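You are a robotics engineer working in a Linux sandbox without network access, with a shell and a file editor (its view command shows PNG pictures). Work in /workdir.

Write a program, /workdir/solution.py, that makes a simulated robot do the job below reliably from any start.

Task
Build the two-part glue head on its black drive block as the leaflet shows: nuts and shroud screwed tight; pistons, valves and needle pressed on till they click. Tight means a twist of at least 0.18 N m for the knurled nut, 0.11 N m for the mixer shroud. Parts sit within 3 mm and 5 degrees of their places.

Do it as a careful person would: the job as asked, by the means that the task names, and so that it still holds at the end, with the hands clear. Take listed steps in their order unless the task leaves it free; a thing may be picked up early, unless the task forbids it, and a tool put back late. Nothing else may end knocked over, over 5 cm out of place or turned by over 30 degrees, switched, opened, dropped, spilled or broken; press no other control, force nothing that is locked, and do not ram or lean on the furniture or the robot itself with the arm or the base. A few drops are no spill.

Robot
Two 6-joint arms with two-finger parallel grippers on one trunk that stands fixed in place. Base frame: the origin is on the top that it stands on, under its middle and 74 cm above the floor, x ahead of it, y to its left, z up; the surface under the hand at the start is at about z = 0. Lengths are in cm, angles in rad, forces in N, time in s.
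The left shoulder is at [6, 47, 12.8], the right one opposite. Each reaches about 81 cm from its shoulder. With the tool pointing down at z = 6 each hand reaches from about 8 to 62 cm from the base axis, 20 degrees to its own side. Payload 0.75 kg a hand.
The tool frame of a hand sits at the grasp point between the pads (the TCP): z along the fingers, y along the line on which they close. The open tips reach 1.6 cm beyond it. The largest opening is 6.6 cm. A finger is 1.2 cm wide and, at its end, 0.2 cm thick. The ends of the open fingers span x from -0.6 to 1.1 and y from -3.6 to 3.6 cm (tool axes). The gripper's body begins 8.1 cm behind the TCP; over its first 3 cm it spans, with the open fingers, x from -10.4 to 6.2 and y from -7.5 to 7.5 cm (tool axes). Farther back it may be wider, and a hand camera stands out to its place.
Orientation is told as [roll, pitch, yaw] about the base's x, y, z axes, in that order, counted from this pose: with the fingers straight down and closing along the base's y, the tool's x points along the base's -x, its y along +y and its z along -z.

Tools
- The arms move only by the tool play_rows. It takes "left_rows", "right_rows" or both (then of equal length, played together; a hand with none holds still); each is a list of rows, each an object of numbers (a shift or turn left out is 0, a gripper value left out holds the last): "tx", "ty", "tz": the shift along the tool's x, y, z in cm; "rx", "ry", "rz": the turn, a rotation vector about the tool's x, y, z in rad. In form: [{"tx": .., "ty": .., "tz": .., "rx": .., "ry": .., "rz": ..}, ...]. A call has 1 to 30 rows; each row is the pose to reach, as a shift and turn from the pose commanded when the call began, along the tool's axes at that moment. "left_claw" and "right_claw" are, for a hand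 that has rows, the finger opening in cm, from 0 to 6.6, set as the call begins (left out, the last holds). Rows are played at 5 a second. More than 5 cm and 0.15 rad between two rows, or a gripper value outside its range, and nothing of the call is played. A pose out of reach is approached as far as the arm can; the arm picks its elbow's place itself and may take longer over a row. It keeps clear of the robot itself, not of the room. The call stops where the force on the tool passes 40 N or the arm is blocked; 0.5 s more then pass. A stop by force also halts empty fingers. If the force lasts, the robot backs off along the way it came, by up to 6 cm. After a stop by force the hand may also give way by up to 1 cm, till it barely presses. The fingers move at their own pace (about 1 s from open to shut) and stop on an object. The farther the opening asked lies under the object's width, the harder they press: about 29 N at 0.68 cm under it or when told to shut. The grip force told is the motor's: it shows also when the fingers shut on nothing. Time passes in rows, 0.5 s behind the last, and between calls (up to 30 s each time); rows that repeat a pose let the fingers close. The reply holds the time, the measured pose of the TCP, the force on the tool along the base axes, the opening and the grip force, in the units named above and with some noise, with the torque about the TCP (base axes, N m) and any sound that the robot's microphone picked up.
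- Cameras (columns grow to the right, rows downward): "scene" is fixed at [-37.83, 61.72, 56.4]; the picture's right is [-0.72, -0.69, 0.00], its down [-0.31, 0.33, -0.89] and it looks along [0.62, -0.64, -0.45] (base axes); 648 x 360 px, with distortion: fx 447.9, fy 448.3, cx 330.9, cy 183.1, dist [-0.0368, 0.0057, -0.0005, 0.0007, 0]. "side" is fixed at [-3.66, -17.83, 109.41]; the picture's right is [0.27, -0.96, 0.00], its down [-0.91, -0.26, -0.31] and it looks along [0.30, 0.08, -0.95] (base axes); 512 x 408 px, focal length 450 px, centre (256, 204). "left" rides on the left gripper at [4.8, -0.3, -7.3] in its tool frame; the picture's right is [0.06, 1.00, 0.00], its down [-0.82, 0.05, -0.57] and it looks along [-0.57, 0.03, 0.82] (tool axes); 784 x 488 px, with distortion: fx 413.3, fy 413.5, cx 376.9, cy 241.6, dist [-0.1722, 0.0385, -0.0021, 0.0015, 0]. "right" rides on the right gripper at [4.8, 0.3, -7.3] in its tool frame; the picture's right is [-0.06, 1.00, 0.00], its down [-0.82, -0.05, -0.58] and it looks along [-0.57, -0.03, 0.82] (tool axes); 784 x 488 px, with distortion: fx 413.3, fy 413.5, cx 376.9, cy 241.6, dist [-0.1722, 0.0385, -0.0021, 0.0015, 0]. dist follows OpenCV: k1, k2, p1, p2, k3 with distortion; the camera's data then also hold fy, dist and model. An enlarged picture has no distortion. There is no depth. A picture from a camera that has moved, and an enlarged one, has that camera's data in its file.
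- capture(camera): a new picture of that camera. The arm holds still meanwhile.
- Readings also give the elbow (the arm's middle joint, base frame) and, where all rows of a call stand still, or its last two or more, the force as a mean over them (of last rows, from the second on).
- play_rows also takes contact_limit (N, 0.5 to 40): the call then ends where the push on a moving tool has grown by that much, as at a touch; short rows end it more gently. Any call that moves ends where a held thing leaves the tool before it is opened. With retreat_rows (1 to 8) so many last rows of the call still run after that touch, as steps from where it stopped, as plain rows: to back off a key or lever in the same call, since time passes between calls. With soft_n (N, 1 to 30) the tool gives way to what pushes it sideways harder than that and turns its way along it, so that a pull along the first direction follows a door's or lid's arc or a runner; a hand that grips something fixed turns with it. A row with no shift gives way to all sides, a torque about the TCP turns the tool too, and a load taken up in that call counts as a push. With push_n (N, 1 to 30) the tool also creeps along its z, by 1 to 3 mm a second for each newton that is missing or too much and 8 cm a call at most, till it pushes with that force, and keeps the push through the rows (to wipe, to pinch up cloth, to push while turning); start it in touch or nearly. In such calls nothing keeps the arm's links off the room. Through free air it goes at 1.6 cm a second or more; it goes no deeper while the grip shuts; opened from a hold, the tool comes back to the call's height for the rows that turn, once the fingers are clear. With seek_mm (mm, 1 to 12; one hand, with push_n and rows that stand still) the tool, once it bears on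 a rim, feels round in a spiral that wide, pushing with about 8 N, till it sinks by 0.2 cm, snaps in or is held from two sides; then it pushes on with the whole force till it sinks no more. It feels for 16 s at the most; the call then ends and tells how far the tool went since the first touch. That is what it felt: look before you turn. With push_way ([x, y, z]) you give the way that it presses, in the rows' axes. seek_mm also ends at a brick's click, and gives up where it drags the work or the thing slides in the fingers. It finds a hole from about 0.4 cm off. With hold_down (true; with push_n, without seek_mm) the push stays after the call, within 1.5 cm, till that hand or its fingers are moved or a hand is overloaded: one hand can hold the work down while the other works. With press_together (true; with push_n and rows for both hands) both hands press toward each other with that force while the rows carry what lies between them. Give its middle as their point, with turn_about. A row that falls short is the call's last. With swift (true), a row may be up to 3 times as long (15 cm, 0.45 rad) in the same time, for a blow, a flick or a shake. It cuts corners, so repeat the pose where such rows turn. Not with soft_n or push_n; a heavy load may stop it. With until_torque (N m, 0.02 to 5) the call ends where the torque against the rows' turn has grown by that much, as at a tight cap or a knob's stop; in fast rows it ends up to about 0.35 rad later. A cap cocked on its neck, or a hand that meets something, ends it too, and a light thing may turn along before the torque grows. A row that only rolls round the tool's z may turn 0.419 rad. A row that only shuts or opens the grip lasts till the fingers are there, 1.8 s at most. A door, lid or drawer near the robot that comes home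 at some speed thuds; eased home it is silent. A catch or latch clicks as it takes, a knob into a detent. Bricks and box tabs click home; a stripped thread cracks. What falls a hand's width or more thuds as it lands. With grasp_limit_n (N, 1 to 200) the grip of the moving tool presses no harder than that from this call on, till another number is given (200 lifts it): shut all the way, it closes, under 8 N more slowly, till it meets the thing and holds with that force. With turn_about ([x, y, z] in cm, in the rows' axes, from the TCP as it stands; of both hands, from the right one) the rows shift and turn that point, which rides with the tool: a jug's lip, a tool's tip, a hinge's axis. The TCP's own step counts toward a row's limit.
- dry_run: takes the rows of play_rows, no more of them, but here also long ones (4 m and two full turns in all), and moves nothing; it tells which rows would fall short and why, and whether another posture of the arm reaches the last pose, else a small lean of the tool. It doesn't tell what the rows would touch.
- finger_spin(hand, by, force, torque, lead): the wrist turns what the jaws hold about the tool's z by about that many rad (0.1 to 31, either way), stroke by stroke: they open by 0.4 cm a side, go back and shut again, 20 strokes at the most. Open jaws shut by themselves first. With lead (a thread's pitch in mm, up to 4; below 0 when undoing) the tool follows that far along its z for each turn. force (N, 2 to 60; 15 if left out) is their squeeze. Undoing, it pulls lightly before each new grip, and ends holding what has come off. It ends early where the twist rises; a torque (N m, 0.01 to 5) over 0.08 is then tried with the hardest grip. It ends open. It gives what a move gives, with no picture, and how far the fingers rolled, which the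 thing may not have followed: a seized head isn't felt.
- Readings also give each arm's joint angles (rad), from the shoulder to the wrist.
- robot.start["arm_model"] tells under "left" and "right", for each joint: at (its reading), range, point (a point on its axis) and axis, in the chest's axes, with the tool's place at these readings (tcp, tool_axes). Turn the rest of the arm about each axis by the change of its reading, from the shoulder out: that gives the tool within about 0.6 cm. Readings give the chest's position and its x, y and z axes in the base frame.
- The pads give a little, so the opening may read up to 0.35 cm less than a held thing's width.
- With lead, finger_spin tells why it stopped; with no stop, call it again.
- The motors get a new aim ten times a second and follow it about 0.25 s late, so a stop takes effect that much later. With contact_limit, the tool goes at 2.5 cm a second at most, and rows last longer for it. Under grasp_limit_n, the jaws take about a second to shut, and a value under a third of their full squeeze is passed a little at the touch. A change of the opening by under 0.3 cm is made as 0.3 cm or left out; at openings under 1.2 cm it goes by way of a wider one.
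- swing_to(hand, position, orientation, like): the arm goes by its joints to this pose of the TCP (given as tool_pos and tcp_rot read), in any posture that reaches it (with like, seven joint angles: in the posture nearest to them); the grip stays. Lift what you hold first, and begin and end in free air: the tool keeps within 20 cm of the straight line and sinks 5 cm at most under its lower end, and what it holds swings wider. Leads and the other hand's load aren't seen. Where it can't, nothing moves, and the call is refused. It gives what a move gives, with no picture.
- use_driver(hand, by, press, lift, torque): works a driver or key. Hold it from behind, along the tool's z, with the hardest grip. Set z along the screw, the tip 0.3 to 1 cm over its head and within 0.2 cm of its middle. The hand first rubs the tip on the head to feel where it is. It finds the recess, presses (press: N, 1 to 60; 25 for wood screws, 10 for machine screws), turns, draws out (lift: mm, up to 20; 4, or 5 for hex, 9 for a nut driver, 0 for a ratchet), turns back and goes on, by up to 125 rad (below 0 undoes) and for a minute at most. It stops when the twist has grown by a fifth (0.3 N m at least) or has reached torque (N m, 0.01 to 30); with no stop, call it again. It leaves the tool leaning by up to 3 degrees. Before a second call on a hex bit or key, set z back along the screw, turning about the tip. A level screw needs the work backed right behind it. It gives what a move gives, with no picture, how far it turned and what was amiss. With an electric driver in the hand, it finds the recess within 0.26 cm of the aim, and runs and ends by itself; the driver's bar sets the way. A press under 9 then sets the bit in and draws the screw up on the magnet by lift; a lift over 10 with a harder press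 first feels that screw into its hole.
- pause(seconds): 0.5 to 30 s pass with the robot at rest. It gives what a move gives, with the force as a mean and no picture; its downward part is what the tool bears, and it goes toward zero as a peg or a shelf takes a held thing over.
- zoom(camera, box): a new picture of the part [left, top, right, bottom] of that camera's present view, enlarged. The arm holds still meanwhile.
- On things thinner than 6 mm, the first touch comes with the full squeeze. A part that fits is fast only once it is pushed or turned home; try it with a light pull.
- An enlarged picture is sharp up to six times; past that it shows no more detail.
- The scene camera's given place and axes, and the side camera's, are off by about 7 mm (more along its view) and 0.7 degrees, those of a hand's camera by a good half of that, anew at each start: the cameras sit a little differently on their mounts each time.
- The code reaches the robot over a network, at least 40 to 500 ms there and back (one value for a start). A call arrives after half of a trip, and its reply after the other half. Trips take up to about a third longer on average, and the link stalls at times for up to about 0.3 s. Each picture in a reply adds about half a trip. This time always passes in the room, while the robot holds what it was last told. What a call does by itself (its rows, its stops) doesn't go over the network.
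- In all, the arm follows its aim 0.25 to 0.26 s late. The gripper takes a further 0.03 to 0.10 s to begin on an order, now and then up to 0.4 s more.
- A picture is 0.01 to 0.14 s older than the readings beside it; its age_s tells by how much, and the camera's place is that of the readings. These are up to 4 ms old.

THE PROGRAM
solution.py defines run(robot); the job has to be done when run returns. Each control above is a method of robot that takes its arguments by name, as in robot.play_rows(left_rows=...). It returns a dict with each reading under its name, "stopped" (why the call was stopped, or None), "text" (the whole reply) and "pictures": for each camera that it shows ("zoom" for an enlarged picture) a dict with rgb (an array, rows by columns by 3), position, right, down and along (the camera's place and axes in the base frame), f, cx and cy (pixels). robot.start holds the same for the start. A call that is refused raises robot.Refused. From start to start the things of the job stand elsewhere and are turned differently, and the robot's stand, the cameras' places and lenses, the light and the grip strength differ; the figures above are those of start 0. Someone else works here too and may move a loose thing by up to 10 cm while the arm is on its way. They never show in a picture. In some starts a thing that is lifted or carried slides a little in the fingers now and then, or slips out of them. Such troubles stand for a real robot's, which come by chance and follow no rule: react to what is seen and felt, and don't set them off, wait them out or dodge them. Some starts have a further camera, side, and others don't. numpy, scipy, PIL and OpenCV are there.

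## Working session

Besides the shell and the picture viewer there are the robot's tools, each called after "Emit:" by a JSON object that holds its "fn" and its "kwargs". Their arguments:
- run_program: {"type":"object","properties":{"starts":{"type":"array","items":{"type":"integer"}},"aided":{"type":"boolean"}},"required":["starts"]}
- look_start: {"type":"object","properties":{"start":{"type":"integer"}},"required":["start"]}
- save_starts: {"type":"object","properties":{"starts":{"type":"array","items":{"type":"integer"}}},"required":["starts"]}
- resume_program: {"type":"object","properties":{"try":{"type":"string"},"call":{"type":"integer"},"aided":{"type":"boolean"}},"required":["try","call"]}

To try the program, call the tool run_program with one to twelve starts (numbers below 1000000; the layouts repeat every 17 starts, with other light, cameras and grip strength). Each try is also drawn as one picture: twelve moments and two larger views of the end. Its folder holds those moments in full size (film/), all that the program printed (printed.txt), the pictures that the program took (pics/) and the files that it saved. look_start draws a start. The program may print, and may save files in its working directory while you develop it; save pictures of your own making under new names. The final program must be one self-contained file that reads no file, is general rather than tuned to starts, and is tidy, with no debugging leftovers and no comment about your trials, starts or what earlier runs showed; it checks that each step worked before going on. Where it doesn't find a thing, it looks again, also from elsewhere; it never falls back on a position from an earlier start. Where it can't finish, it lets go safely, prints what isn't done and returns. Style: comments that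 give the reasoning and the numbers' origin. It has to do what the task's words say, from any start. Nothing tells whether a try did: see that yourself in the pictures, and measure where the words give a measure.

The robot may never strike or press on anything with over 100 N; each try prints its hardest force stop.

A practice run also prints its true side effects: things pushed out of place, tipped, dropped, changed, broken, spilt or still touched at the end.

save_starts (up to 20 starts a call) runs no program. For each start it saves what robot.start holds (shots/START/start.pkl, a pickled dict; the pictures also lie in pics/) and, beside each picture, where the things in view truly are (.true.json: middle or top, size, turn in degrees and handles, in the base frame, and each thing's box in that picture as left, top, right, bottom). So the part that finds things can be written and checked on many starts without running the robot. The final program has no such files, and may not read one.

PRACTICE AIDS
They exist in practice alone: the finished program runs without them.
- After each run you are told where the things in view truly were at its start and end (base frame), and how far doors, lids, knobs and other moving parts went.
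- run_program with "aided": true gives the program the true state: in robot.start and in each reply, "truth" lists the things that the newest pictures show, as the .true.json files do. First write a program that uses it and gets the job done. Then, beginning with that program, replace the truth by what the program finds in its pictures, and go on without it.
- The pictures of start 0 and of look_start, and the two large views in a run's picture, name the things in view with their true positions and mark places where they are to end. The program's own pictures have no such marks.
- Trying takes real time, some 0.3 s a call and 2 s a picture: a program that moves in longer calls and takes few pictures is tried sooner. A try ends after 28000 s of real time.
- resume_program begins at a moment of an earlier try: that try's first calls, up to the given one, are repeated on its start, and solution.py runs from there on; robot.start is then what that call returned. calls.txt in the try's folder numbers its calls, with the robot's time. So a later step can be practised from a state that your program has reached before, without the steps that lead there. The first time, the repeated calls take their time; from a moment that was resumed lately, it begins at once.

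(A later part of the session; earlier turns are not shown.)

```bash
cd /workdir && cat src/75_screwing.py src/80_job.py
```

```text
# ---------------------------------------------------------------- pressing and screwing what sits on its seat

STROKE = 5.5                      # rad: nearly the whole range of the last joint
TIPS = np.array([.25, 0, 1.6])    # the middle of the shut fingers' ends


def upright_hand(cell, part, height, point, opening, rolls):
    """The arm and tool pose that bring a point of the tool to a height on a part, as upright as reach allows.

    The hand has room there at each of these angles of the last joint, and stands at the first.
    """
    choices, spot, room = [], carry(part.pose, Z * height), cell.room(part)
    for arm, lean in itertools.product(cell.arms, (0, .05, .1, .15, .2, .26, .33)):
        tools = pose(spot, about(2, np.arange(0, 6.28, .4)) @ about(1, lean) @ TOOL_DOWN) @ pose(-Z * point[2])
        q = arm.solve(np.array([shifted(tools, Z * up) for up in (0, 4)]))
        q[..., 5] = 0
        for spare, posture in zip(joint_room(q).min(0), q[0]):
            if spare > 0:
                awkward = max(1 - spare / .08, 0) + 2 * max(1.1 - posture[2], 0)
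                choices.append((20 * lean + awkward + part.troubles * .5 * CHANCE.random(), arm, posture))
    for _, arm, posture in sorted(choices, key=lambda choice: choice[0]):
        sweep = posture + np.outer(np.multiply(rolls, arm.chain.mirror), np.eye(6)[5])
        if room.clearance(arm, sweep, opening).min() > 0:
            return arm, arm.tool(sweep[0]) @ pose(-point * [1, 1, 0])
    raise Trouble('no hand gets at it from above')


def on_seat(cell, part, views, doubt=.3):
    """Fits a part on its seat, where it can't be far off sideways but may stand too high.  None if it isn't there."""
    others = cell.known(part)
    fit = Fit(part, views, pose(part.pose[:3, 3]), [.08, .08, doubt, .03, .03, 1e-3], others, starts=48)
    # On a bare seat up to a third of its edges seem to be there, and up to 0.7 of its colour.
    fit.colour = own_colour(Thing(part.kind, fit.pose), views, others)
    log('seated', part, fit, views[-1])  # DEV
    return fit if fit.quality > .5 or fit.quality + fit.colour > 1.08 else None


def hover_over(cell, arm, tool, rise, opening, part):
    """Takes a hand to above a tool pose at a seated part.  Gives that pose as the picture from there corrects it."""
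    cell.park(cell.other(arm))
    cell.travel(arm, arm.solve(shifted(tool, Z * rise)), opening)
    fit = on_seat(cell, part, [cell.picture(arm)])
    if not fit:
        raise Lost('it is not on its seat')
    top = Z * part.kind.height
    return shifted(tool, carry(fit.pose, top) - carry(part.pose, top))


def push_home(cell, part):
    """Presses a part down with the shut fingertips till it clicks: they can't slide off it as a grip would."""
    arm, tool = upright_hand(cell, part, part.kind.height, TIPS, 0., [0.])
    tool = hover_over(cell, arm, tool, 3., 3., part)
    arm.grip(0, 4)
    arm.clicked = False
    arm.creep(shifted(tool, -.2 * Z), .06, TIPS)
    for force in range(7, 29, 3):
        if arm.clicked or arm.bearing() > 27 or np.hypot(*arm.miss(tool, TIPS)[:2]) > .45:
            break
        arm.press(force, tool, TIPS)
        log('push %d' % force, part, arm, tool, TIPS)  # DEV
    arm.relax()
    arm.slide(shifted(arm.tool(), 3 * Z), 2)
    part.home = arm.clicked
    if not part.home:
        raise Trouble('it did not click')


class Screwing:
    """Runs a part down its thread with a light grip, stroke by stroke, and tightens it with a firm one."""

    def __init__(self, cell, part, step):
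        self.part, self.step = part, step
        self.opening, self.rise = part.kind.width + 1, part.kind.height - step.turn_at + 2.5
        self.arm, tool = upright_hand(cell, part, step.turn_at, Z, self.opening, np.linspace(-.5, .5, 14) * STROKE)
        tool = hover_over(cell, self.arm, tool, self.rise, self.opening, part)
        self.grasp = inverse(part.pose) @ tool @ pose(rotation=about(2, STROKE / 2))   # with the last joint at 0

    def run_down(self):
        """The share of its thread that the part has run down."""
        return np.clip(self.part.turned / (2 * np.pi * self.step.turns), 0, 1)

    def take_anew(self, roll):
        """Opens, winds the wrist to an angle and finds the part's middle again, from which the soft arm drifts."""
        arm = self.arm
        arm.roll(roll - arm.chain.mirror * arm.q[5], self.opening, 3)
        goal = self.part.pose @ self.grasp @ pose(rotation=about(2, roll))
        miss = arm.miss(goal, Z)
        if (np.hypot(*miss[:2]) > .15 or abs(miss[2]) > .25) and not arm.arrive(goal, Z):
            raise Trouble('the fingers did not get round it')

    def stroke(self, way, **options):
        """Turns the part by a whole stroke, down (1) or up (-1).  Tells whether something stopped it."""
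        arm, part = self.arm, self.part
        self.take_anew(-way * STROKE / 2)
        angle, down = arm.q[5], self.run_down()
        through = arm.roll(way * STROKE, 0, 5, **options)
        part.turned += way * abs(arm.q[5] - angle)
        part.pose = shifted(part.pose, Z * self.step.rest * (down - self.run_down()))
        log('stroke', part, arm, part.pose @ self.grasp, part.turned)  # DEV
        if abs(arm.opening - part.kind.width) > .4:
            raise Trouble('the fingers slid off it')
        return not through

    def tighten(self):
        """Small turns, each of which adds some 0.04 N m, till the mean of the last readings is surely enough.

        Readings hold 0.04 N m of the joint's own friction and scatter by 0.036.  The pads slip on the part,
        at about 0.35, before its thread would strip.
        """
        arm, enough = self.arm, self.step.torque + .04
        arm.relax()
        self.take_anew(-1.5)
        arm.grip(0, 5, grasp_limit_n=200)
        twists = [0.]
        while len(twists) < 20:
            arm.roll(.06 if twists[-1] < enough + .07 else .01)
            twists.append(-arm.torque @ arm.tool()[:3, 2])
            log('twist', self.part, arm, self.part.pose @ self.grasp, self.part.turned)  # DEV
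            if any(np.mean(twists[-count:]) > enough + 3.3 * .036 / count ** .5 for count in range(2, len(twists))):
                return True
        return False

    def run(self):
        arm, part = self.arm, self.part
        try:
            for _ in range(int(self.step.turns * 2 * np.pi / STROKE) + 6):
                if self.stroke(1, until_torque=.07, grasp_limit_n=14) and self.tighten():
                    part.home = self.run_down() > .7
                    if part.home:
                        return
                    while part.turned > 0:   # tight so soon, it has caught askew
                        self.stroke(-1, grasp_limit_n=200)
                    part.turned = 0.
                    raise Trouble('its thread jammed')
            raise Trouble('it did not get tight')
        finally:
            arm.relax()
            arm.grip(self.opening, 3)
            arm.slide(shifted(arm.tool(), Z * self.rise), 2)
# ---------------------------------------------------------------- the job

class Step:
    """One part's seat in the block's frame, and how deep it goes in after the first touch (entry).

    stays: from this height down it stands by itself, and can be pushed home from above.
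    rest: how high it sits before it is screwed down by so many turns, with the pads at the height
    turn_at, to at least this torque.
    """

    def __init__(self, kind, y, z, entry, clicks=False, stays=0., rest=0., turns=0., turn_at=0., torque=0.):
        self.kind, self.seat, self.entry, self.clicks, self.stays = kind, pose([0, y, z]), entry, clicks, stays
        self.rest, self.turns, self.turn_at, self.torque = rest, turns, turn_at, torque
        self.forces = (9, 12, 15, 18, 21, 24, 27) if clicks else (7,) if turns else (7, 11, 15)
        self.part = None


def leaflet_steps():
    """The steps in the leaflet's order, with the large piston and the blue barrel on side A."""
    return [Step(LARGE_PISTON, 2.1, 4.6, 1., True, .3), Step(SMALL_PISTON, -2.1, 4.6, 1., True, .3),
            Step(RESIN_BARREL, 2.1, 3.4, 3.), Step(HARDENER_BARREL, -2.1, 3.4, 3.), Step(MANIFOLD, 0, 7.9, 3.2),
            *[Step(NUT, y, 10.4, 1.2, rest=.6, turns=6.1, turn_at=1.1, torque=.18) for y in (6.4, -6.4)],
            *[Step(VALVE, y, 9.2, 1.2, True, .65) for y in (2.9, -2.9)],
            Step(MIXER, 0, 12.96, .94), Step(SHROUD, 0, 12.13, 7.6, rest=.5, turns=3., turn_at=3.2, torque=.11),
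            Step(NEEDLE, 0, 18.8, .9, True)]


MAX_TROUBLES = 9   # with one part, before the job is given up


class Job:
    def __init__(self, robot):
        self.cell, self.steps = Cell(robot), leaflet_steps()
        self.why = 'it does not stay where it is put'   # the last trouble

    def seat(self, step):
        return self.cell.block.pose @ step.seat

    def entered(self, step):
        """Whether a part is in or on its seat, though perhaps not home."""
        T = inverse(self.seat(step)) @ step.part.pose
        return np.hypot(*T[:2, 3]) < .4 and T[2, 2] > .98 and -.5 < T[2, 3] < step.entry + .3

    def parts(self):
        return [step.part for step in self.steps]

    def built_before(self, step):
        return [Thing(other.kind, self.seat(other)) for other in self.steps[:self.steps.index(step)]]

    def make_way(self, step):
        """Moves a part to a free place if it would be hard to get at once the steps before it are done."""
        cell, built = self.cell, self.built_before(step)
        then, bare = (Station(cell.arms, cell.room(*self.parts(), also=things), proper_grasps(step.kind), step.kind,
                              step.part.pose).costs.min() for things in (built, []))
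        return then < min(bare + 3, 8) or self.move(step, cell.room(step.part, also=built))

    def clear_round(self, step):
        """Moves away the nearest loose part that may keep the hands from this one."""
        def distance(other):
            return np.linalg.norm(other.part.middle - step.part.middle) - other.kind.radius

        for other in sorted(self.steps[self.steps.index(step) + 1:], key=distance):
            later = self.cell.room(other.part, also=self.built_before(other))
            if distance(other) < 9 and self.persist(other, lambda: self.move(other, later), 1):
                return

    def move(self, step, later=None):
        """Takes a part one leg towards its seat, or to a stopover that is free `later`.  Tells whether it did."""
        cell, part = self.cell, step.part
        plan = Carry(cell.arms, cell.room(part), part.kind, part.pose, self.seat(step), step.entry + HOVER, later,
                     whim=min(.5 * part.troubles, 2))
        log('plan', part, plan)  # DEV
        if np.isinf(plan.cost):
            if not later:
                self.clear_round(step)
                for thing in cell.things:
                    if thing.kind is LEAFLET and Room([thing]).distance(part.middle) < 2:
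                        thing.margin /= 4   # a brush does it no harm
            raise Lost('no hand can take it')
        if self.entered(step):
            plan.lift = max(plan.lift, step.entry + HOVER)
        hand = Hand(cell, part, plan)
        try:
            if not hand.take():
                return False
            if plan.to_seat:
                self.feed(hand, step)
            else:
                hand.set_down(plan.goal, plan.rise)
            return True
        except Trouble:
            if hand.held is None:
                raise
            if hand.holds():
                hand.put_back()
                raise
            part.pose = hand.arm.tool() @ hand.held
            hand.arm.slide(shifted(hand.arm.tool(), 2 * Z))
            raise Lost('it slipped out of the fingers')

    def feed(self, hand, step):
        """Tries a few times to insert the part that a hand holds, measuring anew each time."""
        manifold = next(part for part in self.parts() if part.kind is MANIFOLD)
        anchor = manifold if manifold.home and step.kind is not NUT else self.cell.block
        for attempt in range(4):
            try:
                return hand.insert(step, anchor, attempt)
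            except Trouble as why:
                log('trouble', why)  # DEV
                if not hand.holds():
                    raise
                height = (hand.arm.tool() @ hand.held)[2, 3] - hand.plan.goal[2, 3]
                if height < step.entry + .8:
                    hand.arm.relax()
                    hand.arm.slide(shifted(hand.arm.tool(), Z * (step.entry + HOVER - height)))
                elif attempt:
                    raise
        raise Trouble('it does not go in')

    def check(self, step):
        """Sees whether a part that has no click or thread to tell it has gone all the way down."""
        cell, part = self.cell, step.part
        views = [cell.picture(min(cell.arms, key=lambda arm: np.linalg.norm(arm.tool()[:3, 3] - part.middle)))]
        fit = on_seat(cell, part, views)
        if not fit or abs(fit.motion[2]) > .2:
            fit = on_seat(cell, part, views + [cell.look_at(part.middle, (17, 23), whim=2.)])
        if not fit:
            raise Lost('it is not on its seat')
        part.home = fit.pose[2, 3] < self.seat(step)[2, 3] + .25
        if not part.home:
            part.pose = fit.pose
            raise Trouble('it stands too high')

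    def locate(self, step):
        """Finds a part again.  If it was last at its seat it may well be in it."""
        cell, part, seat = self.cell, step.part, self.seat(step)
        near = part.middle
        if np.linalg.norm((near - seat[:3, 3])[:2]) < 2:
            views = [cell.look_at(carry(seat, Z * part.kind.height), (17, 23), whim=3.) for _ in range(2)]
            if not self.entered(step):
                part.pose = shifted(seat, Z * max(step.rest, .4 * step.clicks))
            fit = on_seat(cell, part, views, .5)
            if fit:
                part.pose = shifted(part.pose, Z * fit.motion[2])
                return
        part.turned = 0.
        cell.find_again(part, near)

    def advance(self, step):
        """Does what a part needs next.  Tells whether it is home."""
        part = step.part
        if part.home:
            return True
        if self.entered(step) and step.turns:
            Screwing(self.cell, part, step).run()
        elif self.entered(step) and step.stays and part.pushes < 2:
            part.pushes += 1
            push_home(self.cell, part)
        elif self.move(step) and self.entered(step):
            part.pushes = 0
            if not step.turns and not step.clicks:
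                self.check(step)
        return part.home

    def persist(self, step, action, patience):
        """Repeats an action till it tells that it is finished, finding its part again if need be.  Tells if it is."""
        step.part.troubles, lost = 0, False
        for _ in range(8 + 3 * patience):
            try:
                if lost:
                    self.locate(step)
                    lost = False
                if action():
                    return True
            except Trouble as why:
                log('trouble', why)  # DEV
                step.part.troubles, lost, self.why = step.part.troubles + 1, lost or isinstance(why, Lost), why
                if step.part.troubles > patience:
                    break
        return False

    def build(self):
        cell = self.cell
        cell.survey()
        for step in self.steps:   # of two parts that are alike, the one farther left goes to the left seat
            step.part = max((thing for thing in cell.known(*self.parts()) if thing.kind is step.kind),
                            key=lambda thing: thing.middle[1])
        log('surveyed', self)  # DEV
        for step in self.steps[1:]:
            self.persist(step, lambda: self.make_way(step), 3)
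        for step in self.steps:
            if not self.persist(step, lambda: self.advance(step), MAX_TROUBLES):
                raise Trouble(f'{step.kind.name}: {self.why}')
            step.part.pose = self.seat(step)
            log('done', self, step)  # DEV


def run(robot):
    job = Job(robot)
    try:
        job.build()
    except Trouble as why:
        print(f'Stopped: {why}.')
        print('Not done:', ', '.join(step.kind.name for step in job.steps if not (step.part and step.part.home)))
    for arm in job.cell.arms:
        try:
            job.cell.park(arm)
        except Trouble as why:
            print(f'The {arm.side} hand is not parked: {why}.')
```

```bash
cd /workdir && cat src/55_fit.py src/56_find.py
```

```text
# ---------------------------------------------------------------- measuring a thing

class Fit:
    """Lays a thing's edges onto those in the pictures.

    The thing may shift along, and turn about, the axes of `frame`; `play` is how far it is expected to,
    for each of the six.  Gives the pose, the share of its edges that were found (quality), how much
    of them was in view (amount), and how well the six are then known (information).
    """

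    def __init__(self, thing, views, frame, play, others=(), starts=16):
        self.thing, self.frame, self.play = thing, frame, np.array(play, float)
        self.pose, self.quality, self.amount, self.information = thing.pose, 0., 0., np.zeros((6, 6))
        self.others = [other for other in others if other is not thing]
        u = np.random.default_rng(0).normal(size=(starts, 6)) * (np.arange(starts) > 0)[:, None]
        at = np.zeros(6)
        # Edges draw the model from ever less far.  The first round is run from many places at once.
        for reach, shares in (2.8, (.45, .35, .25, .18, .12, .08, .05, 0)), (.4, (.1, .05, 0, 0)), (0, (0, 0, 0)):
            seen = [found for view in views for found in self.sample(view, at, reach)]
            if not seen:
                return
            J, weight, offsets, strength = (np.concatenate(column) for column in zip(*seen))
            for share in shares:
                blur = np.hypot(share * np.linalg.norm(J, axis=1), 1.)
                apart = offsets - ((u - at) @ J.T)[..., None]
                pull = strength * np.exp(-.5 * (apart / blur[:, None]) ** 2)
                total = pull.sum(2)
                trust = weight / (total + .15) / blur ** 2
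                information = np.einsum('si,ij,ik->sjk', trust * total, J, J, optimize=True)
                drawn = (trust * (pull * apart).sum(2)) @ J - u
                u = u + np.linalg.solve(information + np.eye(6), drawn[..., None])[..., 0]
            found = np.minimum(total, 1) @ weight
            best = np.argmax(found - .25 * (u ** 2).sum(1))
            at, u = u[best], u[[best]]
        self.pose, self.amount, self.quality = self.moved(at), weight.sum(), found[0] / weight.sum()
        self.motion, self.information = at * self.play, information[0] / np.outer(self.play, self.play)

    def moved(self, u):
        step = u * self.play
        return self.frame @ pose(step[..., :3], turn(step[..., 3:])) @ inverse(self.frame) @ self.thing.pose

    def sample(self, view, u, reach):
        """For the edge samples that a view shows: how they move with u, their weights, and the edges near."""
        T, eye, kind = self.moved(u), view.pose[:3, 3], self.thing.kind
        points, steps, weight = kind.edges(carry(inverse(T), eye))
        seen = np.flatnonzero(view.shows(carry(T, points)))
        for other in [Thing(kind, T)] + self.others:
            sight = unit(carry(T, Z * kind.height / 2) - eye)
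            if len(seen) and np.linalg.norm(np.cross(other.middle - eye, sight)) < kind.radius + other.kind.radius:
                to_other = inverse(other.pose)
                seen = seen[~other.kind.hides(carry(to_other, eye), carry(to_other @ T, points[seen]))]
        if len(seen) < 5:
            return []
        points, steps, weight = points[seen], steps[seen], weight[seen]
        pixels = view.pixels(carry(T, points))
        along = (view.pixels(carry(T, points + steps * .1)) - pixels) * 10
        normals = unit(along[:, ::-1] * [1, -1])
        J = ((view.pixels(carry(self.moved(u + .01 * np.eye(6)), points)) - pixels) * normals).sum(2).T * 100
        # Samples less than 8 pixels apart tell much the same.
        weight = weight * np.minimum(np.linalg.norm(along, axis=1) / 8, 1)
        span = int(min(reach * np.linalg.norm(J, axis=1).max(), 45)) + 4
        return [(J, weight, *view.edge_peaks(pixels, normals, span))]
# ---------------------------------------------------------------- finding a thing

# How far back things are looked for.  Only a part that rolls gets behind the robot's post, where the
# pale floor beyond the table's edge may look like one.
WORK_BACK, TABLE_BACK = -3, -14


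@functools.lru_cache(maxsize=None)
def template(kind, attitude):
    """Points by turns just under a resting thing's top and on the table round it, and what each colour counts there.

    Gives the thing's pose too; its hold lies over the origin.
    """
    rest = resting(kind, [0, 0], 0, attitude)
    rest = shifted(rest, carry(rest, Z * kind.hold) * [-1, -1, 0])
    solid, rims = Room([Thing(kind, rest, 0)]), carry(rest, kind.rims[:, 0])
    random = np.random.default_rng(0)
    inside = random.uniform(rims.min(0), rims.max(0), (20000, 3))
    inside = inside[(solid.distance(inside) < -.12) & (solid.distance(inside + .45 * Z) > 0)]
    ground = random.uniform(rims.min(0) - 2, rims.max(0) + 2, (6000, 3)) * [1, 1, 0]
    off = solid.distance(ground[:, None] + np.outer(np.linspace(0, min(rims[:, 2].max(), 5), 15), Z)).min(1)
    ground = ground[np.abs(off - .4 - .03 * kind.radius) < .15]
    ground = ground[~kind.hides(carry(inverse(rest), 500 * Z), carry(inverse(rest), ground))]
    points = np.stack([some[scattered(some, 32, some.mean(0)[None])] for some in (inside, ground)], 1).reshape(-1, 3)
    counts = np.zeros((len(points), UNKNOWN + 1), np.float32)
    for row, height in zip(counts[::2], carry(inverse(rest), points[::2])[:, 2]):
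        own, allowed = kind.coat(height)
        row[:UNKNOWN], row[allowed], row[own] = -1, .3, 1
    counts[1::2, MAT] = 1
    counts[1::2, [BLUE] + [colour for _, own, _ in kind.paint for colour in own]] = -1   # blue: it is on a bin
    counts[1::2, DARK] *= .3   # may be its shadow
    return rest, points.astype(np.float32), counts


def colour_scores(kind, attitude, places, views, colours, count):
    """How well the colours in the views fit the template's first points at each of these level poses."""
    _, points, counts = template(kind, attitude)
    points = carry(places, points[:count])
    total, known = np.zeros((2, len(places)))
    for view, image in zip(views, colours):
        near = (np.abs(view.pixels(places[:, :3, 3]) - view.centre) < view.centre + 20 * kind.radius).all(1)
        seen = pick(image, view.pixels(points[near]), UNKNOWN)
        total[near] += counts[np.arange(count), seen].sum(1)
        known[near] += (seen != UNKNOWN).sum(1)
    return total / (known + count)


def floor_under(places, known):
    """The height of the table, or of the flat top of a known thing, at these places.  NaN inside the leaflet."""
    heights = np.zeros(len(places))
    for thing in known:
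        if thing.kind is LEAFLET:   # it is folded like a tent, with a floor
            x, y, _ = carry(inverse(pose(thing.pose[:3, 3], about(2, heading_of(thing.pose[:3, 2])))), places).T
            heights[(x > 0) & (np.abs(y) < 22)] = np.nan
        elif thing.pose[2, 2] > .99:
            local = np.abs(carry(inverse(thing.pose), places * [1, 1, 0]))
            for hx, hy, _, top, _ in thing.kind.boxes:
                heights = np.maximum(heights, (local[:, 0] < hx) * (local[:, 1] < hy) * (top + thing.pose[2, 3]))
    return heights


def guesses(kind, attitude, views, colours, known, count, raised=False, table=0., back=WORK_BACK):
    """The resting poses that fit the colours best, no two alike: on the table, or raised on a known thing."""
    rest, points, _ = template(kind, attitude)
    step, hold = max(.3, .06 * kind.radius), carry(rest, Z * kind.hold)
    cells = np.mgrid[back:52:step, -52:52:step, :1].reshape(3, -1).T
    cells[:, 2] = floor_under(cells, known)
    cells = cells[cells[:, 2] > 0 if raised else cells[:, 2] == 0] + Z * table
    # Only where the hold shows about its own colour in most views is it worth trying the whole template.
    own = kind.coat(kind.hold)[0]
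    votes = np.zeros(len(cells))
    for view, image in zip(views, colours):
        size = int(max(kind.width, .5) * .6 * view.focal[0] / view.pose[2, 3]) | 1
        vote = np.where(cv2.dilate(np.isin(image, own).astype(np.uint8), np.ones((size, size))), 2, image == UNKNOWN)
        votes += pick(vote.astype(np.uint8), view.pixels((cells + hold).astype(np.float32)), 1) - 1.
    cells = cells[np.argsort(-votes)[:min((votes > 0).sum(), 4000)]]
    cells = cells[Room(known).distance(cells + hold) > 0]
    turns = min(int(5 * np.hypot(*points[:, :2].T).max() / step), 72) if is_lying(rest) or kind.boxes else 1
    if not len(cells):
        return []
    places = pose(cells[:, None], about(2, np.arange(turns) * 2 * np.pi / turns)).reshape(-1, 4, 4).astype(np.float32)
    for tried, kept in (12, 8000), (32, 1000), (64, 1000):   # more and more points on fewer and fewer places
        scores = np.concatenate([colour_scores(kind, attitude, part, views, colours, tried)
                                 for part in np.array_split(places, 1 + len(places) * tried // 100000)])
        best = np.argsort(-scores)[:kept]
        places, scores = places[best], scores[best]
    scores, found = scores * (scores > .55 * scores.max()), []
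    while scores.max() > 0 and len(found) < count:
        found.append(places[scores.argmax()] @ rest)
        apart = np.linalg.norm(carry(places, points[:12]) - carry(places[scores.argmax()], points[:12]), axis=2).max(1)
        # Places near a guess count for less, or the corner of a bin of the same colour would use up all guesses.
        scores = scores * np.select([apart < .6 + .2 * kind.radius, apart < 8], [0, .75], 1)
    return found


def lettering(thing, views):
    """From 1 if the views show the blue A and the red B where the pose has them, to -1 if swapped."""
    votes = [0]
    for view in views:
        for points, normal, sign in thing.kind.labels:
            points = carry(thing.pose, points)
            if unit(view.pose[:3, 3] - points[0]) @ thing.pose[:3, :3] @ normal > .25:
                seen = pick(view.unexplained([]), view.pixels(points), UNKNOWN)
                votes += list(sign * ((seen == BLUE) * 1. - (seen == RED))[seen != UNKNOWN])
    return np.mean(votes)


def ends_swapped(piston, view):
    """Whether a close view shows a piston to be the other way round.  Its lower end has a dark bore."""
    upward = unit(view.pose[:3, 3] - piston.middle) @ piston.pose[:3, 2]
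    rings = [circle(Z * piston.kind.height * (upward > 0), share * piston.kind.width)[0] for share in (.06, .32)]
    middle, face = (np.median(pick(view.rgb[..., 1], view.pixels(carry(piston.pose, ring)), 0)) for ring in rings)
    return abs(upward) > .3 and (middle < .85 * face) == (upward > 0)


def settle(thing, views, known, doubt=.3):
    """Fits a thing that rests on something, and is known to about `doubt` cm."""
    kind = thing.kind
    heading = min(1.5 * doubt / kind.radius, .3)
    if is_lying(thing.pose) and kind is not LEAFLET:   # it may lie with one end on something
        frame = pose(thing.middle, about(2, heading_of(thing.pose[:3, 2])))
        return Fit(thing, views, frame, [doubt, doubt, .12, 1e-3, .05, heading], known)
    play = [doubt, doubt, .04, .002, .002, heading if kind.boxes else 1e-3]
    return Fit(thing, views, pose(thing.middle), play, known)


def end_for_end(kind, where):
    """The pose of a resting part that is the other way round.  A needle's tip hardly shows, so its hub stays put."""
    if is_lying(where):
        return swung(where, Z * (kind.hold if kind is NEEDLE else kind.height / 2), np.pi)
    return where @ pose(Z * kind.height, about(0, np.pi))


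def examine(part, view, known):
    """Fits a resting part in a close view, which may show it to be the other way round than it seemed from afar."""
    fit = settle(part, [view], known, .25)
    if part.kind in PISTONS:
        if ends_swapped(Thing(part.kind, fit.pose), view):
            log('FLIPPED')  # DEV
            fit.pose = end_for_end(part.kind, fit.pose)
    elif part.kind.flips or is_lying(part.pose):
        other = settle(Thing(part.kind, end_for_end(part.kind, part.pose)), [view], known, .25)
        if other.quality > fit.quality + .08:
            log('FLIPPED', fit.quality, other.quality)  # DEV
            fit = other
    if fit.quality < GOOD_FIT:   # it may lean on something
        leaning = Fit(Thing(part.kind, fit.pose), [view], pose(part.middle), [.3, .3, .3, .2, .2, .2], known, 128)
        if leaning.quality > max(GOOD_FIT + .05, fit.quality + .1):
            log('LEANING', fit.quality, leaning.quality)  # DEV
            fit = leaning
    return fit


def likeness(thing, attitude, views, colours, raised):
    """How well the colours on a resting thing and round it fit the views: the worse of the two, up to 1.

    Round a thing that is raised on another there is no mat to be seen.
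    """
    rest, points, counts = template(thing.kind, attitude)
    axis = 2 if is_lying(rest) else 0
    R = about(2, heading_of(thing.pose[:3, axis]) - heading_of(rest[:3, axis]))
    points = thing.middle + (points - Thing(thing.kind, rest).middle) @ R.T
    to_thing, total, known = inverse(thing.pose), np.zeros(2), np.zeros(2)
    for view, image in zip(views, colours):
        seen = pick(image, view.pixels(points), UNKNOWN)
        seen[1::2][thing.kind.hides(carry(to_thing, view.pose[:3, 3]), carry(to_thing, points[1::2]))] = UNKNOWN
        total += counts[np.arange(len(points)), seen].reshape(-1, 2).sum(0)
        known += (seen != UNKNOWN).reshape(-1, 2).sum(0)
    return ((total + [0, 6.4 * raised]) / (known + [6, 2 + 6 * raised])).min()


def own_colour(thing, views, others):
    """The share of an upright thing's top that shows its own colour, as far as nothing hides it."""
    rest, points, counts = template(thing.kind, STANDING)
    points, votes = carry(thing.pose @ inverse(rest), points[::2]), [0]
    for view in views:
        seen = pick(view.unexplained([]), view.pixels(points), UNKNOWN)
        for other in others:
            seen[other.kind.hides(*(carry(inverse(other.pose), at) for at in (view.pose[:3, 3], points)))] = UNKNOWN
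        votes += list((counts[::2][np.arange(len(points)), seen] == 1)[seen != UNKNOWN])
    return np.mean(votes)


def find(kind, views, known, attitudes=(STANDING, LYING), back=WORK_BACK):
    """Fits of the places at which a thing of this kind may be, each with a score, the best first."""
    colours, fits = [view.unexplained(known) for view in views], []
    for attitude, raised in itertools.product(attitudes, (False, True)):
        places = guesses(kind, attitude, views, colours, known, 2 if raised else 5, raised, back=back)
        if places and is_lying(places[0]) and kind.width:   # colours may not tell a part's ends apart
            places.append(end_for_end(kind, places[0]))
        for where in places:
            fit = settle(Thing(kind, where), views, known, .15 + .04 * kind.radius)
            found = Thing(kind, fit.pose)
            fit.colour = likeness(found, attitude, views, colours, raised)
            fit.score = .5 * (fit.colour + lettering(found, views)) + fit.quality - .08 * (attitude == UPSIDE_DOWN)
            fits.append(fit)
    return sorted(fits, key=lambda fit: -fit.score)
```

```bash
cd /workdir && cat src/60_cell.py && cat exp/dev.py dev/ev.py
```

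```text
# ---------------------------------------------------------------- the work cell

def slab(x0, x1, top):
    return Thing(Kind('slab', boxes=[((x1 - x0) / 2, 60, 0, top, 0)]), pose([(x0 + x1) / 2, 0, 0]))


# Until things are found the hands stay above whatever may be there: the tie rods are 11.6 cm high, the
# leaflet at the back 26.5.
UNSEEN = [slab(0, 56, 13), slab(43, 70, 27)]
# Big and gaudy things are looked for first, so that they can't be taken for the small and pale ones.
GAUDY = [LEAFLET, PEG_BOARD, MANIFOLD, RESIN_BARREL, HARDENER_BARREL, NUT, NUT]
FAINT = [VALVE, VALVE, SHROUD, LARGE_PISTON, MIXER, SMALL_PISTON, NEEDLE]
TO_FIND = GAUDY + FAINT  # DEV
# Seen from 37 cm, these spots cover one arm's half of the table about twice over.
SURVEY_SPOTS = np.array([[40, 11, 0], [24, 11, 0], [8, 11, 0], [8, 34, 0], [24, 34, 0], [40, 34, 0.]])
# A right fit finds over half of a thing's edges and has a score near 1; wrong ones stay well under that.
GOOD_FIT, LIKELY, SURE = .45, .75, .95


class Cell:
    """The two arms, and what is known of the things on the table."""

    def __init__(self, robot):
        self.robot, self.block = robot, None
        self.arms = [Arm(robot, side) for side in ('left', 'right')]
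        self.things = [Thing(POST, pose())] + [Thing(STAND, pose(place)) for place in STANDS]
        self.surveyed = False

    def known(self, *without):
        return [thing for thing in self.things if thing not in without]

    def room(self, *without, also=()):
        """Bins and boxes may stand from 26 cm behind the block on, though not where a part lies."""
        if not self.surveyed:
            return Room(self.known(*without) + UNSEEN)
        front = max([self.block.pose[0, 3] + 25.5] + [thing.middle[0] + 3 for thing in self.things if thing.kind.width])
        return Room([*self.known(*without), *also, slab(front, 70, 9)])

    def travel(self, arm, goal, opening=OPEN, holding=None):
        """Takes a hand to a posture.  holding: the part in its fingers, and the part's pose in the tool's frame."""
        if joint_room(goal) < -.06:
            raise Trouble('out of reach')
        if holding:
            part, held = holding
            balls = part.kind.balls()
            room, hand = self.room(part), (arm.opening, np.c_[carry(held, balls[:, :3]), balls[:, 3]])
        else:
            room, hand = self.room(), (max(opening, arm.opening), None)
        try:
            path = room.route(arm, goal, *hand)
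        except Trouble:
            if room.clearance(arm, arm.q, *hand)[0] > 2.2:
                raise
            for waypoint in way_up(arm.tool(), 3):   # the hand is hemmed in
                arm.slide(waypoint)
            path = room.route(arm, goal, *hand)
        if not arm.follow(path, claw=None if holding else opening):
            raise Trouble('the hand was stopped on its way')

    def park(self, *arms):
        """Takes hands aside, out of the other one's way and sight."""
        for arm in arms:
            aside = pose([30, -42 * arm.chain.mirror, 28], TOOL_DOWN)
            if np.linalg.norm(gap(aside, arm.tool())[:3]) > 8:
                self.travel(arm, arm.solve(aside), arm.claw)

    def other(self, arm):
        return self.arms[arm is self.arms[0]]

    def picture(self, arm):
        view = View(arm, self.robot.capture(camera=arm.side)['pictures'][arm.side])
        log('picture', arm, view)  # DEV
        arm.q = view.q
        return view

    def look_from(self, arm, posture):
        self.park(self.other(arm))
        self.travel(arm, posture)
        return self.picture(arm)

    def look_at(self, target, distances, arms=None, whim=0., along=Z):
        """A picture from nearly above a place, with little travel.  With whim, from another side each time.

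        The line of sight leans towards `along` or against it, the more the longer that vector is.
        """
        room, choices = Room(self.things + UNSEEN), []
        for farther in 0, 8, 16:
            for arm in arms or self.arms:
                postures = viewpoints(arm, room, target, np.add(distances, farther), .5 + farther / 40)
                aligned = np.abs((arm.tool(postures) @ arm.mount)[:, :3, 2] @ along)
                costs = np.linalg.norm((postures - arm.q) * JOINT_LEVERS, axis=1) / 30 - 6 * aligned
                choices += [(cost + whim * CHANCE.random(), arm, q) for cost, q in zip(costs, postures)]
            if choices:
                return self.look_from(*min(choices, key=lambda choice: choice[0])[1:])
        raise Trouble('no hand can look at that place')

    def spot_block(self, view):
        """Fits the block in a picture from an arm whose errors aren't known, so that the table seems off by 3 cm."""
        colours = [view.unexplained([])]
        fits = [Fit(Thing(BLOCK, where), [view], pose(carry(where, 2 * Z), view.pose[:3, :3]),
                    [.4, .4, 1.5, .05, .05, .05], starts=32)
                for table in (0, -3, 3) for where in guesses(BLOCK, STANDING, [view], colours, [], 4, table=table)
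                if where[0, 0] > 0]   # it is bolted down with its letters towards the robot
        if fits:
            best = max(fits, key=lambda fit: fit.quality * fit.amount ** .5)
            return Fit(Thing(BLOCK, best.pose), [view], view.pose, [.2, .2, .5, .005, .005, .01])

    def calibrate_arm(self, arm, sightings):
        """Looks at the block from afar, then from postures as unlike as can be.  Gives the views and their fits."""
        for attempt in range(5):
            view = self.look_at(np.array([22., 0, 3]), (38, 44), [arm], whim=attempt)
            fit = self.spot_block(view)
            log('first', fit)  # DEV
            if not fit or fit.quality < GOOD_FIT + .05 or fit.amount < 100:
                continue
            level = pose(fit.pose[:3, 3] * [1, 1, 0], about(2, turn_of(fit.pose)[2]))
            block = fit.thing = self.block or Thing(BLOCK, level)
            own = [(view, fit)]
            calibrate(sightings + own)
            postures = viewpoints(arm, self.room(), carry(block.pose, 4 * Z), (20, 28), .9)
            weights = np.array([3, 2, 2, 1, 1, .6])
            postures = list(postures[scattered(postures * weights, 6, [arm.q * weights])])
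            while postures:
                view = self.look_from(arm, postures.pop(np.abs(np.array(postures) - arm.q).max(1).argmin()))
                fit = Fit(block, [view], view.pose, np.repeat([1.2, .05], 3) / (1 + len(own)), starts=48)
                log('cal', fit)  # DEV
                if fit.quality > GOOD_FIT:
                    own.append((view, fit))
                    calibrate(sightings + own)
            if len(own) > 4:
                self.block = block
                return own
        raise Trouble('the drive block was not found')

    def recalibrate(self, views, landmarks):
        """Calibrates the arms anew with every good sighting of these level things."""
        sightings = []
        for view in views:
            view.place()
            for thing in landmarks:
                fit = Fit(thing, [view], view.pose, [.2, .2, .2, .005, .005, .005], self.things, starts=8)
                if fit.amount > .6 * thing.kind.radius + 6 and fit.quality > GOOD_FIT + .03:
                    sightings.append((view, fit))
        calibrate(sightings)
        for view in views:
            view.place()

    def search(self, kind, views, spots, attitudes, known, back=WORK_BACK):
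        """Finds a thing in the views.  Takes a close look where in doubt, and looks at the spots if it is not there."""
        spots, examined = list(spots), []
        while True:
            fits = find(kind, views, known, attitudes, back) if views else []
            log('find', kind, fits)  # DEV
            rivals = [fit for fit in fits if fit.score > max(fits[0].score - .15, LIKELY - .2)]
            places = [Thing(kind, fit.pose).middle for fit in rivals]
            clear = rivals and len(views) > 1 and rivals[0].score > SURE and np.ptp(places, axis=0).max() < 2
            doubtful = [place for place in places if all(np.linalg.norm(place - other) > 4 for other in examined)]
            if doubtful and not clear and kind.radius < 8.5 and len(examined) < 6:
                examined.append(doubtful[0])
                views.append(self.look_at(doubtful[0], (19, 24)))
            elif rivals and rivals[0].score > LIKELY:
                found = Thing(kind, rivals[0].pose)
                if kind in PISTONS and is_lying(found.pose):   # its ends differ only where one of them is seen
                    view = self.look_at(found.middle, (17, 23), along=3 * found.pose[:3, 2])
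                    return examine(found, view, known).pose
                return found.pose
            elif spots:
                views.append(self.look_at(spots.pop(0), (30, 38), whim=2.))
            else:
                return None

    def survey(self):
        """Calibrates the arms, and finds the block, the parts and what stands in the way."""
        sightings, views = [], []
        for arm in self.arms:
            sightings += self.calibrate_arm(arm, sightings)
            views += [self.look_at(spot * [1, -arm.chain.mirror, 1], (34, 40), [arm]) for spot in SURVEY_SPOTS]
        self.things.append(self.block)
        close = [view for view, _ in sightings]
        self.recalibrate(close + views, [self.block])
        for kinds in GAUDY, FAINT:
            for kind in kinds:
                attitudes = [LYING] if kind is LEAFLET else [STANDING] if kind is PEG_BOARD else [STANDING, LYING]
                where = self.search(kind, views, self.everywhere() * (kind is not PEG_BOARD), attitudes, self.things)
                if where is not None:
                    self.things.append(Thing(kind, where, 1. if kind is LEAFLET else .25))
                elif kind is not PEG_BOARD:
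                    raise Trouble(f'the {kind.name} was not found')
            # Things that stand on the table tie the calibration down far from the block.
            loose = [thing for thing in self.things if thing.kind in GAUDY + FAINT]
            landmarks = [thing for thing in loose if thing.pose[2, 2] > .99 and thing.pose[2, 3] < .3]
            for thing in landmarks:
                thing.pose = pose(thing.pose[:3, 3] * [1, 1, 0], about(2, turn_of(thing.pose)[2]))
            self.recalibrate(close + views, [self.block] + landmarks)
            for thing in loose:
                if thing not in landmarks:
                    thing.pose = settle(thing, views, self.things, .15).pose
        self.surveyed = True

    def everywhere(self, near=np.zeros(3)):
        """The spots that cover the table, the nearest first."""
        return sorted(np.r_[SURVEY_SPOTS, SURVEY_SPOTS * [1, -1, 1]], key=lambda spot: np.linalg.norm(spot - near))

    def find_again(self, part, near):
        """Finds a part that was moved or has fallen, and is likely to be near a place."""
        around = near * [1, 1, 0] + np.array([[0, 0, 0], [6, 6, 0], [6, -6, 0], [-6, -6, 0], [-6, 6, 0]])
        attitudes = [STANDING, LYING] + [UPSIDE_DOWN] * part.kind.flips + [ON_RIM] * (part.kind is NUT)
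        views = []
        for back, spots in (WORK_BACK, [*around, *self.everywhere(near)]), (TABLE_BACK, [[-6, 22, 0], [-6, -22, 0]]):
            where = self.search(part.kind, views, np.array(spots), attitudes, self.known(part), back)
            if where is not None:
                part.pose = where
                return
        raise Trouble(f'the {part.kind.name} is lost')
# development logging (appended to the program while developing)
import sys,time,traceback,pickle,os
np.set_printoptions(precision=2,suppress=True,linewidth=220)
class Rec:
    def __init__(s,robot): s.r=robot; s.start=robot.start; s.Refused=robot.Refused; s.n=0; s.truth=[]; s.clock=0; s.calls=[]
    def __getattr__(s,name):
        def f(**k):
            r=getattr(s.r,name)(**k); s.n+=1; s.clock=r.get('clock',s.clock)
            if name in('capture','zoom'): s.truth=r.get('truth') or []; s.npic=s.n
            s.calls.append((name,k,{a:b for a,b in r.items() if a not in('pictures','truth','text')}))
            x=[l[:110] for l in r['text'].split('\n') if 'heard' in l or 'stopped' in l or 'out of reach' in l]
            if x and 'torque grew' not in x[0]: out('   !',*x)
            return r
        return f
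LOG=None; REC=None; JOB=None; EVENTS=[]; SUMMARY=[]
def out(*a):
    print(REC.n if REC else 0,*a,file=LOG,flush=True)
def aligned():
    B=JOB.cell.block.pose; b=B[:2,3]; N=np.array([min((14.5,19.5,24.5),key=lambda x:abs(x-b[0])),min((-8,-3,2,7),key=lambda y:abs(y-b[1])),0]); return B@pose(-N)
def truth_of(kind,where):
    t=[o for o in REC.truth if o['name']==kind.name]
    if not t or JOB.cell.block is None: return None,None
    m=Thing(kind,where).middle; A=aligned(); o=min(t,key=lambda o:np.linalg.norm(carry(A,o['centre'])-m)); return m-carry(A,o['centre']),o
def versus(kind,where):
    e,o=truth_of(kind,where)
    return '' if o is None else 'err %s tilt %.0f/%s'%(e,np.degrees(np.arccos(where[2,2])),o['tilt'])
def state(view):
    a=view.arm; return dict(n=view.n,side=a.side,q=view.q,opening=view.opening,true=(a.true.offsets,a.true.upper,a.true.fore,a.true.shoulder),mount=a.mount,things=[(t.kind.name,t.pose) for t in JOB.cell.things],truth=view.truth)
def lean_of(G): return np.degrees(np.arccos(-G[2,2]))*np.sign(G[2,0]+1e-9)
def log(what,*a):
    if what=='picture':
        arm,view=a; view.n=REC.n; view.truth=REC.truth; d=gap(arm.tool(view.q),arm.tool()); EVENTS.append(('picture',state(view),d))
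    elif what in('first','cal'): out(what,a[0] and 'q %.2f a %.0f'%(a[0].quality,a[0].amount))
    elif what=='recal': out(what,len(a[0]),np.percentile(a[0],[50,90,100]))
    elif what=='find': out(what,a[0].name,'; '.join('%s z%.1f c%.2f q%.2f s%.2f'%(Thing(a[0],f.pose).middle[:2],f.pose[2,2],f.colour,f.quality,f.score) for f in a[1][:2]))
    elif what=='surveyed': out('surveyed at',REC.clock,'block',a[0].cell.block.pose[:2,3],'cpu %.0f'%time.process_time())
    elif what=='plan':
        part,c=a; out('PLAN',part.kind.name,part.middle,c.arm.side,'lean %.0f'%lean_of(c.grasp.pose),'*'*c.grasp.makeshift,'cost %.1f (%.1f %.1f)'%(c.cost,*c.c),'seat' if c.to_seat else ('stand' if c.goal[2,2]>.7 else 'lay',c.goal[:2,3]))
    elif what in('before','in hand','anchor','flipped','seated'):
        part,fit,view=a; m=getattr(fit,'motion',np.zeros(6)); col=getattr(fit,'colour',None)
        out(' ',what,'q %.2f a %.0f'%(fit.quality,fit.amount),m[:3],np.degrees(m[3:]).round(1),versus(part.kind,fit.pose),'' if col is None else 'c %.2f'%col)
        EVENTS.append((what,state(view),dict(kind=part.kind.name,prior=fit.thing.pose,pose=fit.pose,frame=fit.frame,play=fit.play,quality=fit.quality,others=[(t.kind.name,t.pose) for t in fit.others])))
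    elif what=='gripped': part,arm,tool=a; out('  gripped',arm.opening,gap(arm.tool(),tool)[:3],'B %.0f'%arm.bearing())
    elif what in('stroke','twist'): part,arm,tool,x=a; out('   ',what,'%.2f tw %.2f'%(x,-arm.torque@arm.tool()[:3,2]),-arm.miss(tool,Z)[:3],arm.opening)
    elif what=='creep': EVENTS.append(('creep',dict(n=REC.n),(a[1],a[0].bearing(),a[0].bias.copy())))
    elif what=='trouble': out('TROUBLE',repr(a[0])); SUMMARY.append('%d:%s'%(REC.n,str(a[0])[:28]))
    elif what=='done': out('DONE',a[1].kind.name,REC.clock)
    elif len(a)==4 and isinstance(a[1],Arm):
        part,arm,goal,foot=a; m=-arm.miss(goal,foot); out('   ',what,m[:3],np.degrees(m[3:5]).round(1),'B %.0f'%arm.bearing(),arm.opening,'CLICK'*arm.clicked)
    else: out(what,*a)
_run,_Job=run,Job
class Job(_Job):
    def __init__(s,robot):
        global JOB; JOB=s; _Job.__init__(s,robot)
def run(robot):
    global LOG,REC
    LOG=open('log.txt','w'); REC=Rec(robot)
    try: _run(REC)
    except Exception: traceback.print_exc(file=LOG); SUMMARY.append(traceback.format_exc()[-200:])
    finally:
        pickle.dump((EVENTS,REC.calls),open('events.pkl','wb')); LOG.flush()
        print('done',sum(bool(p and p.home) for p in JOB.parts()),'calls',REC.n,'cpu %.0f'%time.process_time(),'|'.join(SUMMARY)[:400])
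"""offline access to a run's events and pictures"""
from sv import *
import os
KINDS.update({k.name:k for k in(BLOCK,POST,STAND)}); KINDS['stand of an arm']=STAND
class Run:
    def __init__(s,name):
        s.d=glob.glob(f'/workdir/runs/{name}')[0]; s.E,s.calls=pickle.load(open(s.d+'/events.pkl','rb'))
        fs=sorted((f for f in glob.glob(s.d+'/pics/*.png') if not os.path.basename(f).startswith('000')),key=lambda f:int(os.path.basename(f).split('_')[0]))
        s.files=dict(zip([i+1 for i,c in enumerate(s.calls) if c[0] in('capture','zoom')],fs))
    def event(s,n,what=None): return [e for e in s.E if e[1]['n']==n and e[0]!='creep' and (what is None or e[0]==what)][-1]
    def view(s,n,cal=None):
        st=s.event(n)[1]; c=st if cal is None else [e[1] for e in s.E if e[1].get('side')==st['side'] and e[1]['n']>=cal][0]
        a=mkarms(0)[st['side']]; a.true=Chain(a.side); a.true.offsets,a.true.upper,a.true.fore,a.true.shoulder=c['true']; a.mount=c['mount']
        v=loadview(a,s.files[n],st['opening']); v.things=[Thing(KINDS[k],p) for k,p in st['things']]; v.truth=st['truth']; return v
    def show(s,n,k=1,what=None,box=None,key='pose'):
        v=s.view(n); T=[Thing(KINDS[e[2]['kind']],e[2][key]) for e in s.E if e[1]['n']==n and e[0] not in('picture','creep') and (what is None or e[0]==what)]
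        im=draw(v,T,k=k); cv2.putText(im,str(n),(5,20),0,.7,(255,0,255),2)
        return im if box is None else im[int(box[1]*k):int(box[3]*k),int(box[0]*k):int(box[2]*k)]
if __name__=='__main__':
    r=Run(sys.argv[1]); mont([r.show(int(n)) for n in sys.argv[4:]],'/tmp/a.png',int(sys.argv[2]),float(sys.argv[3]))
```

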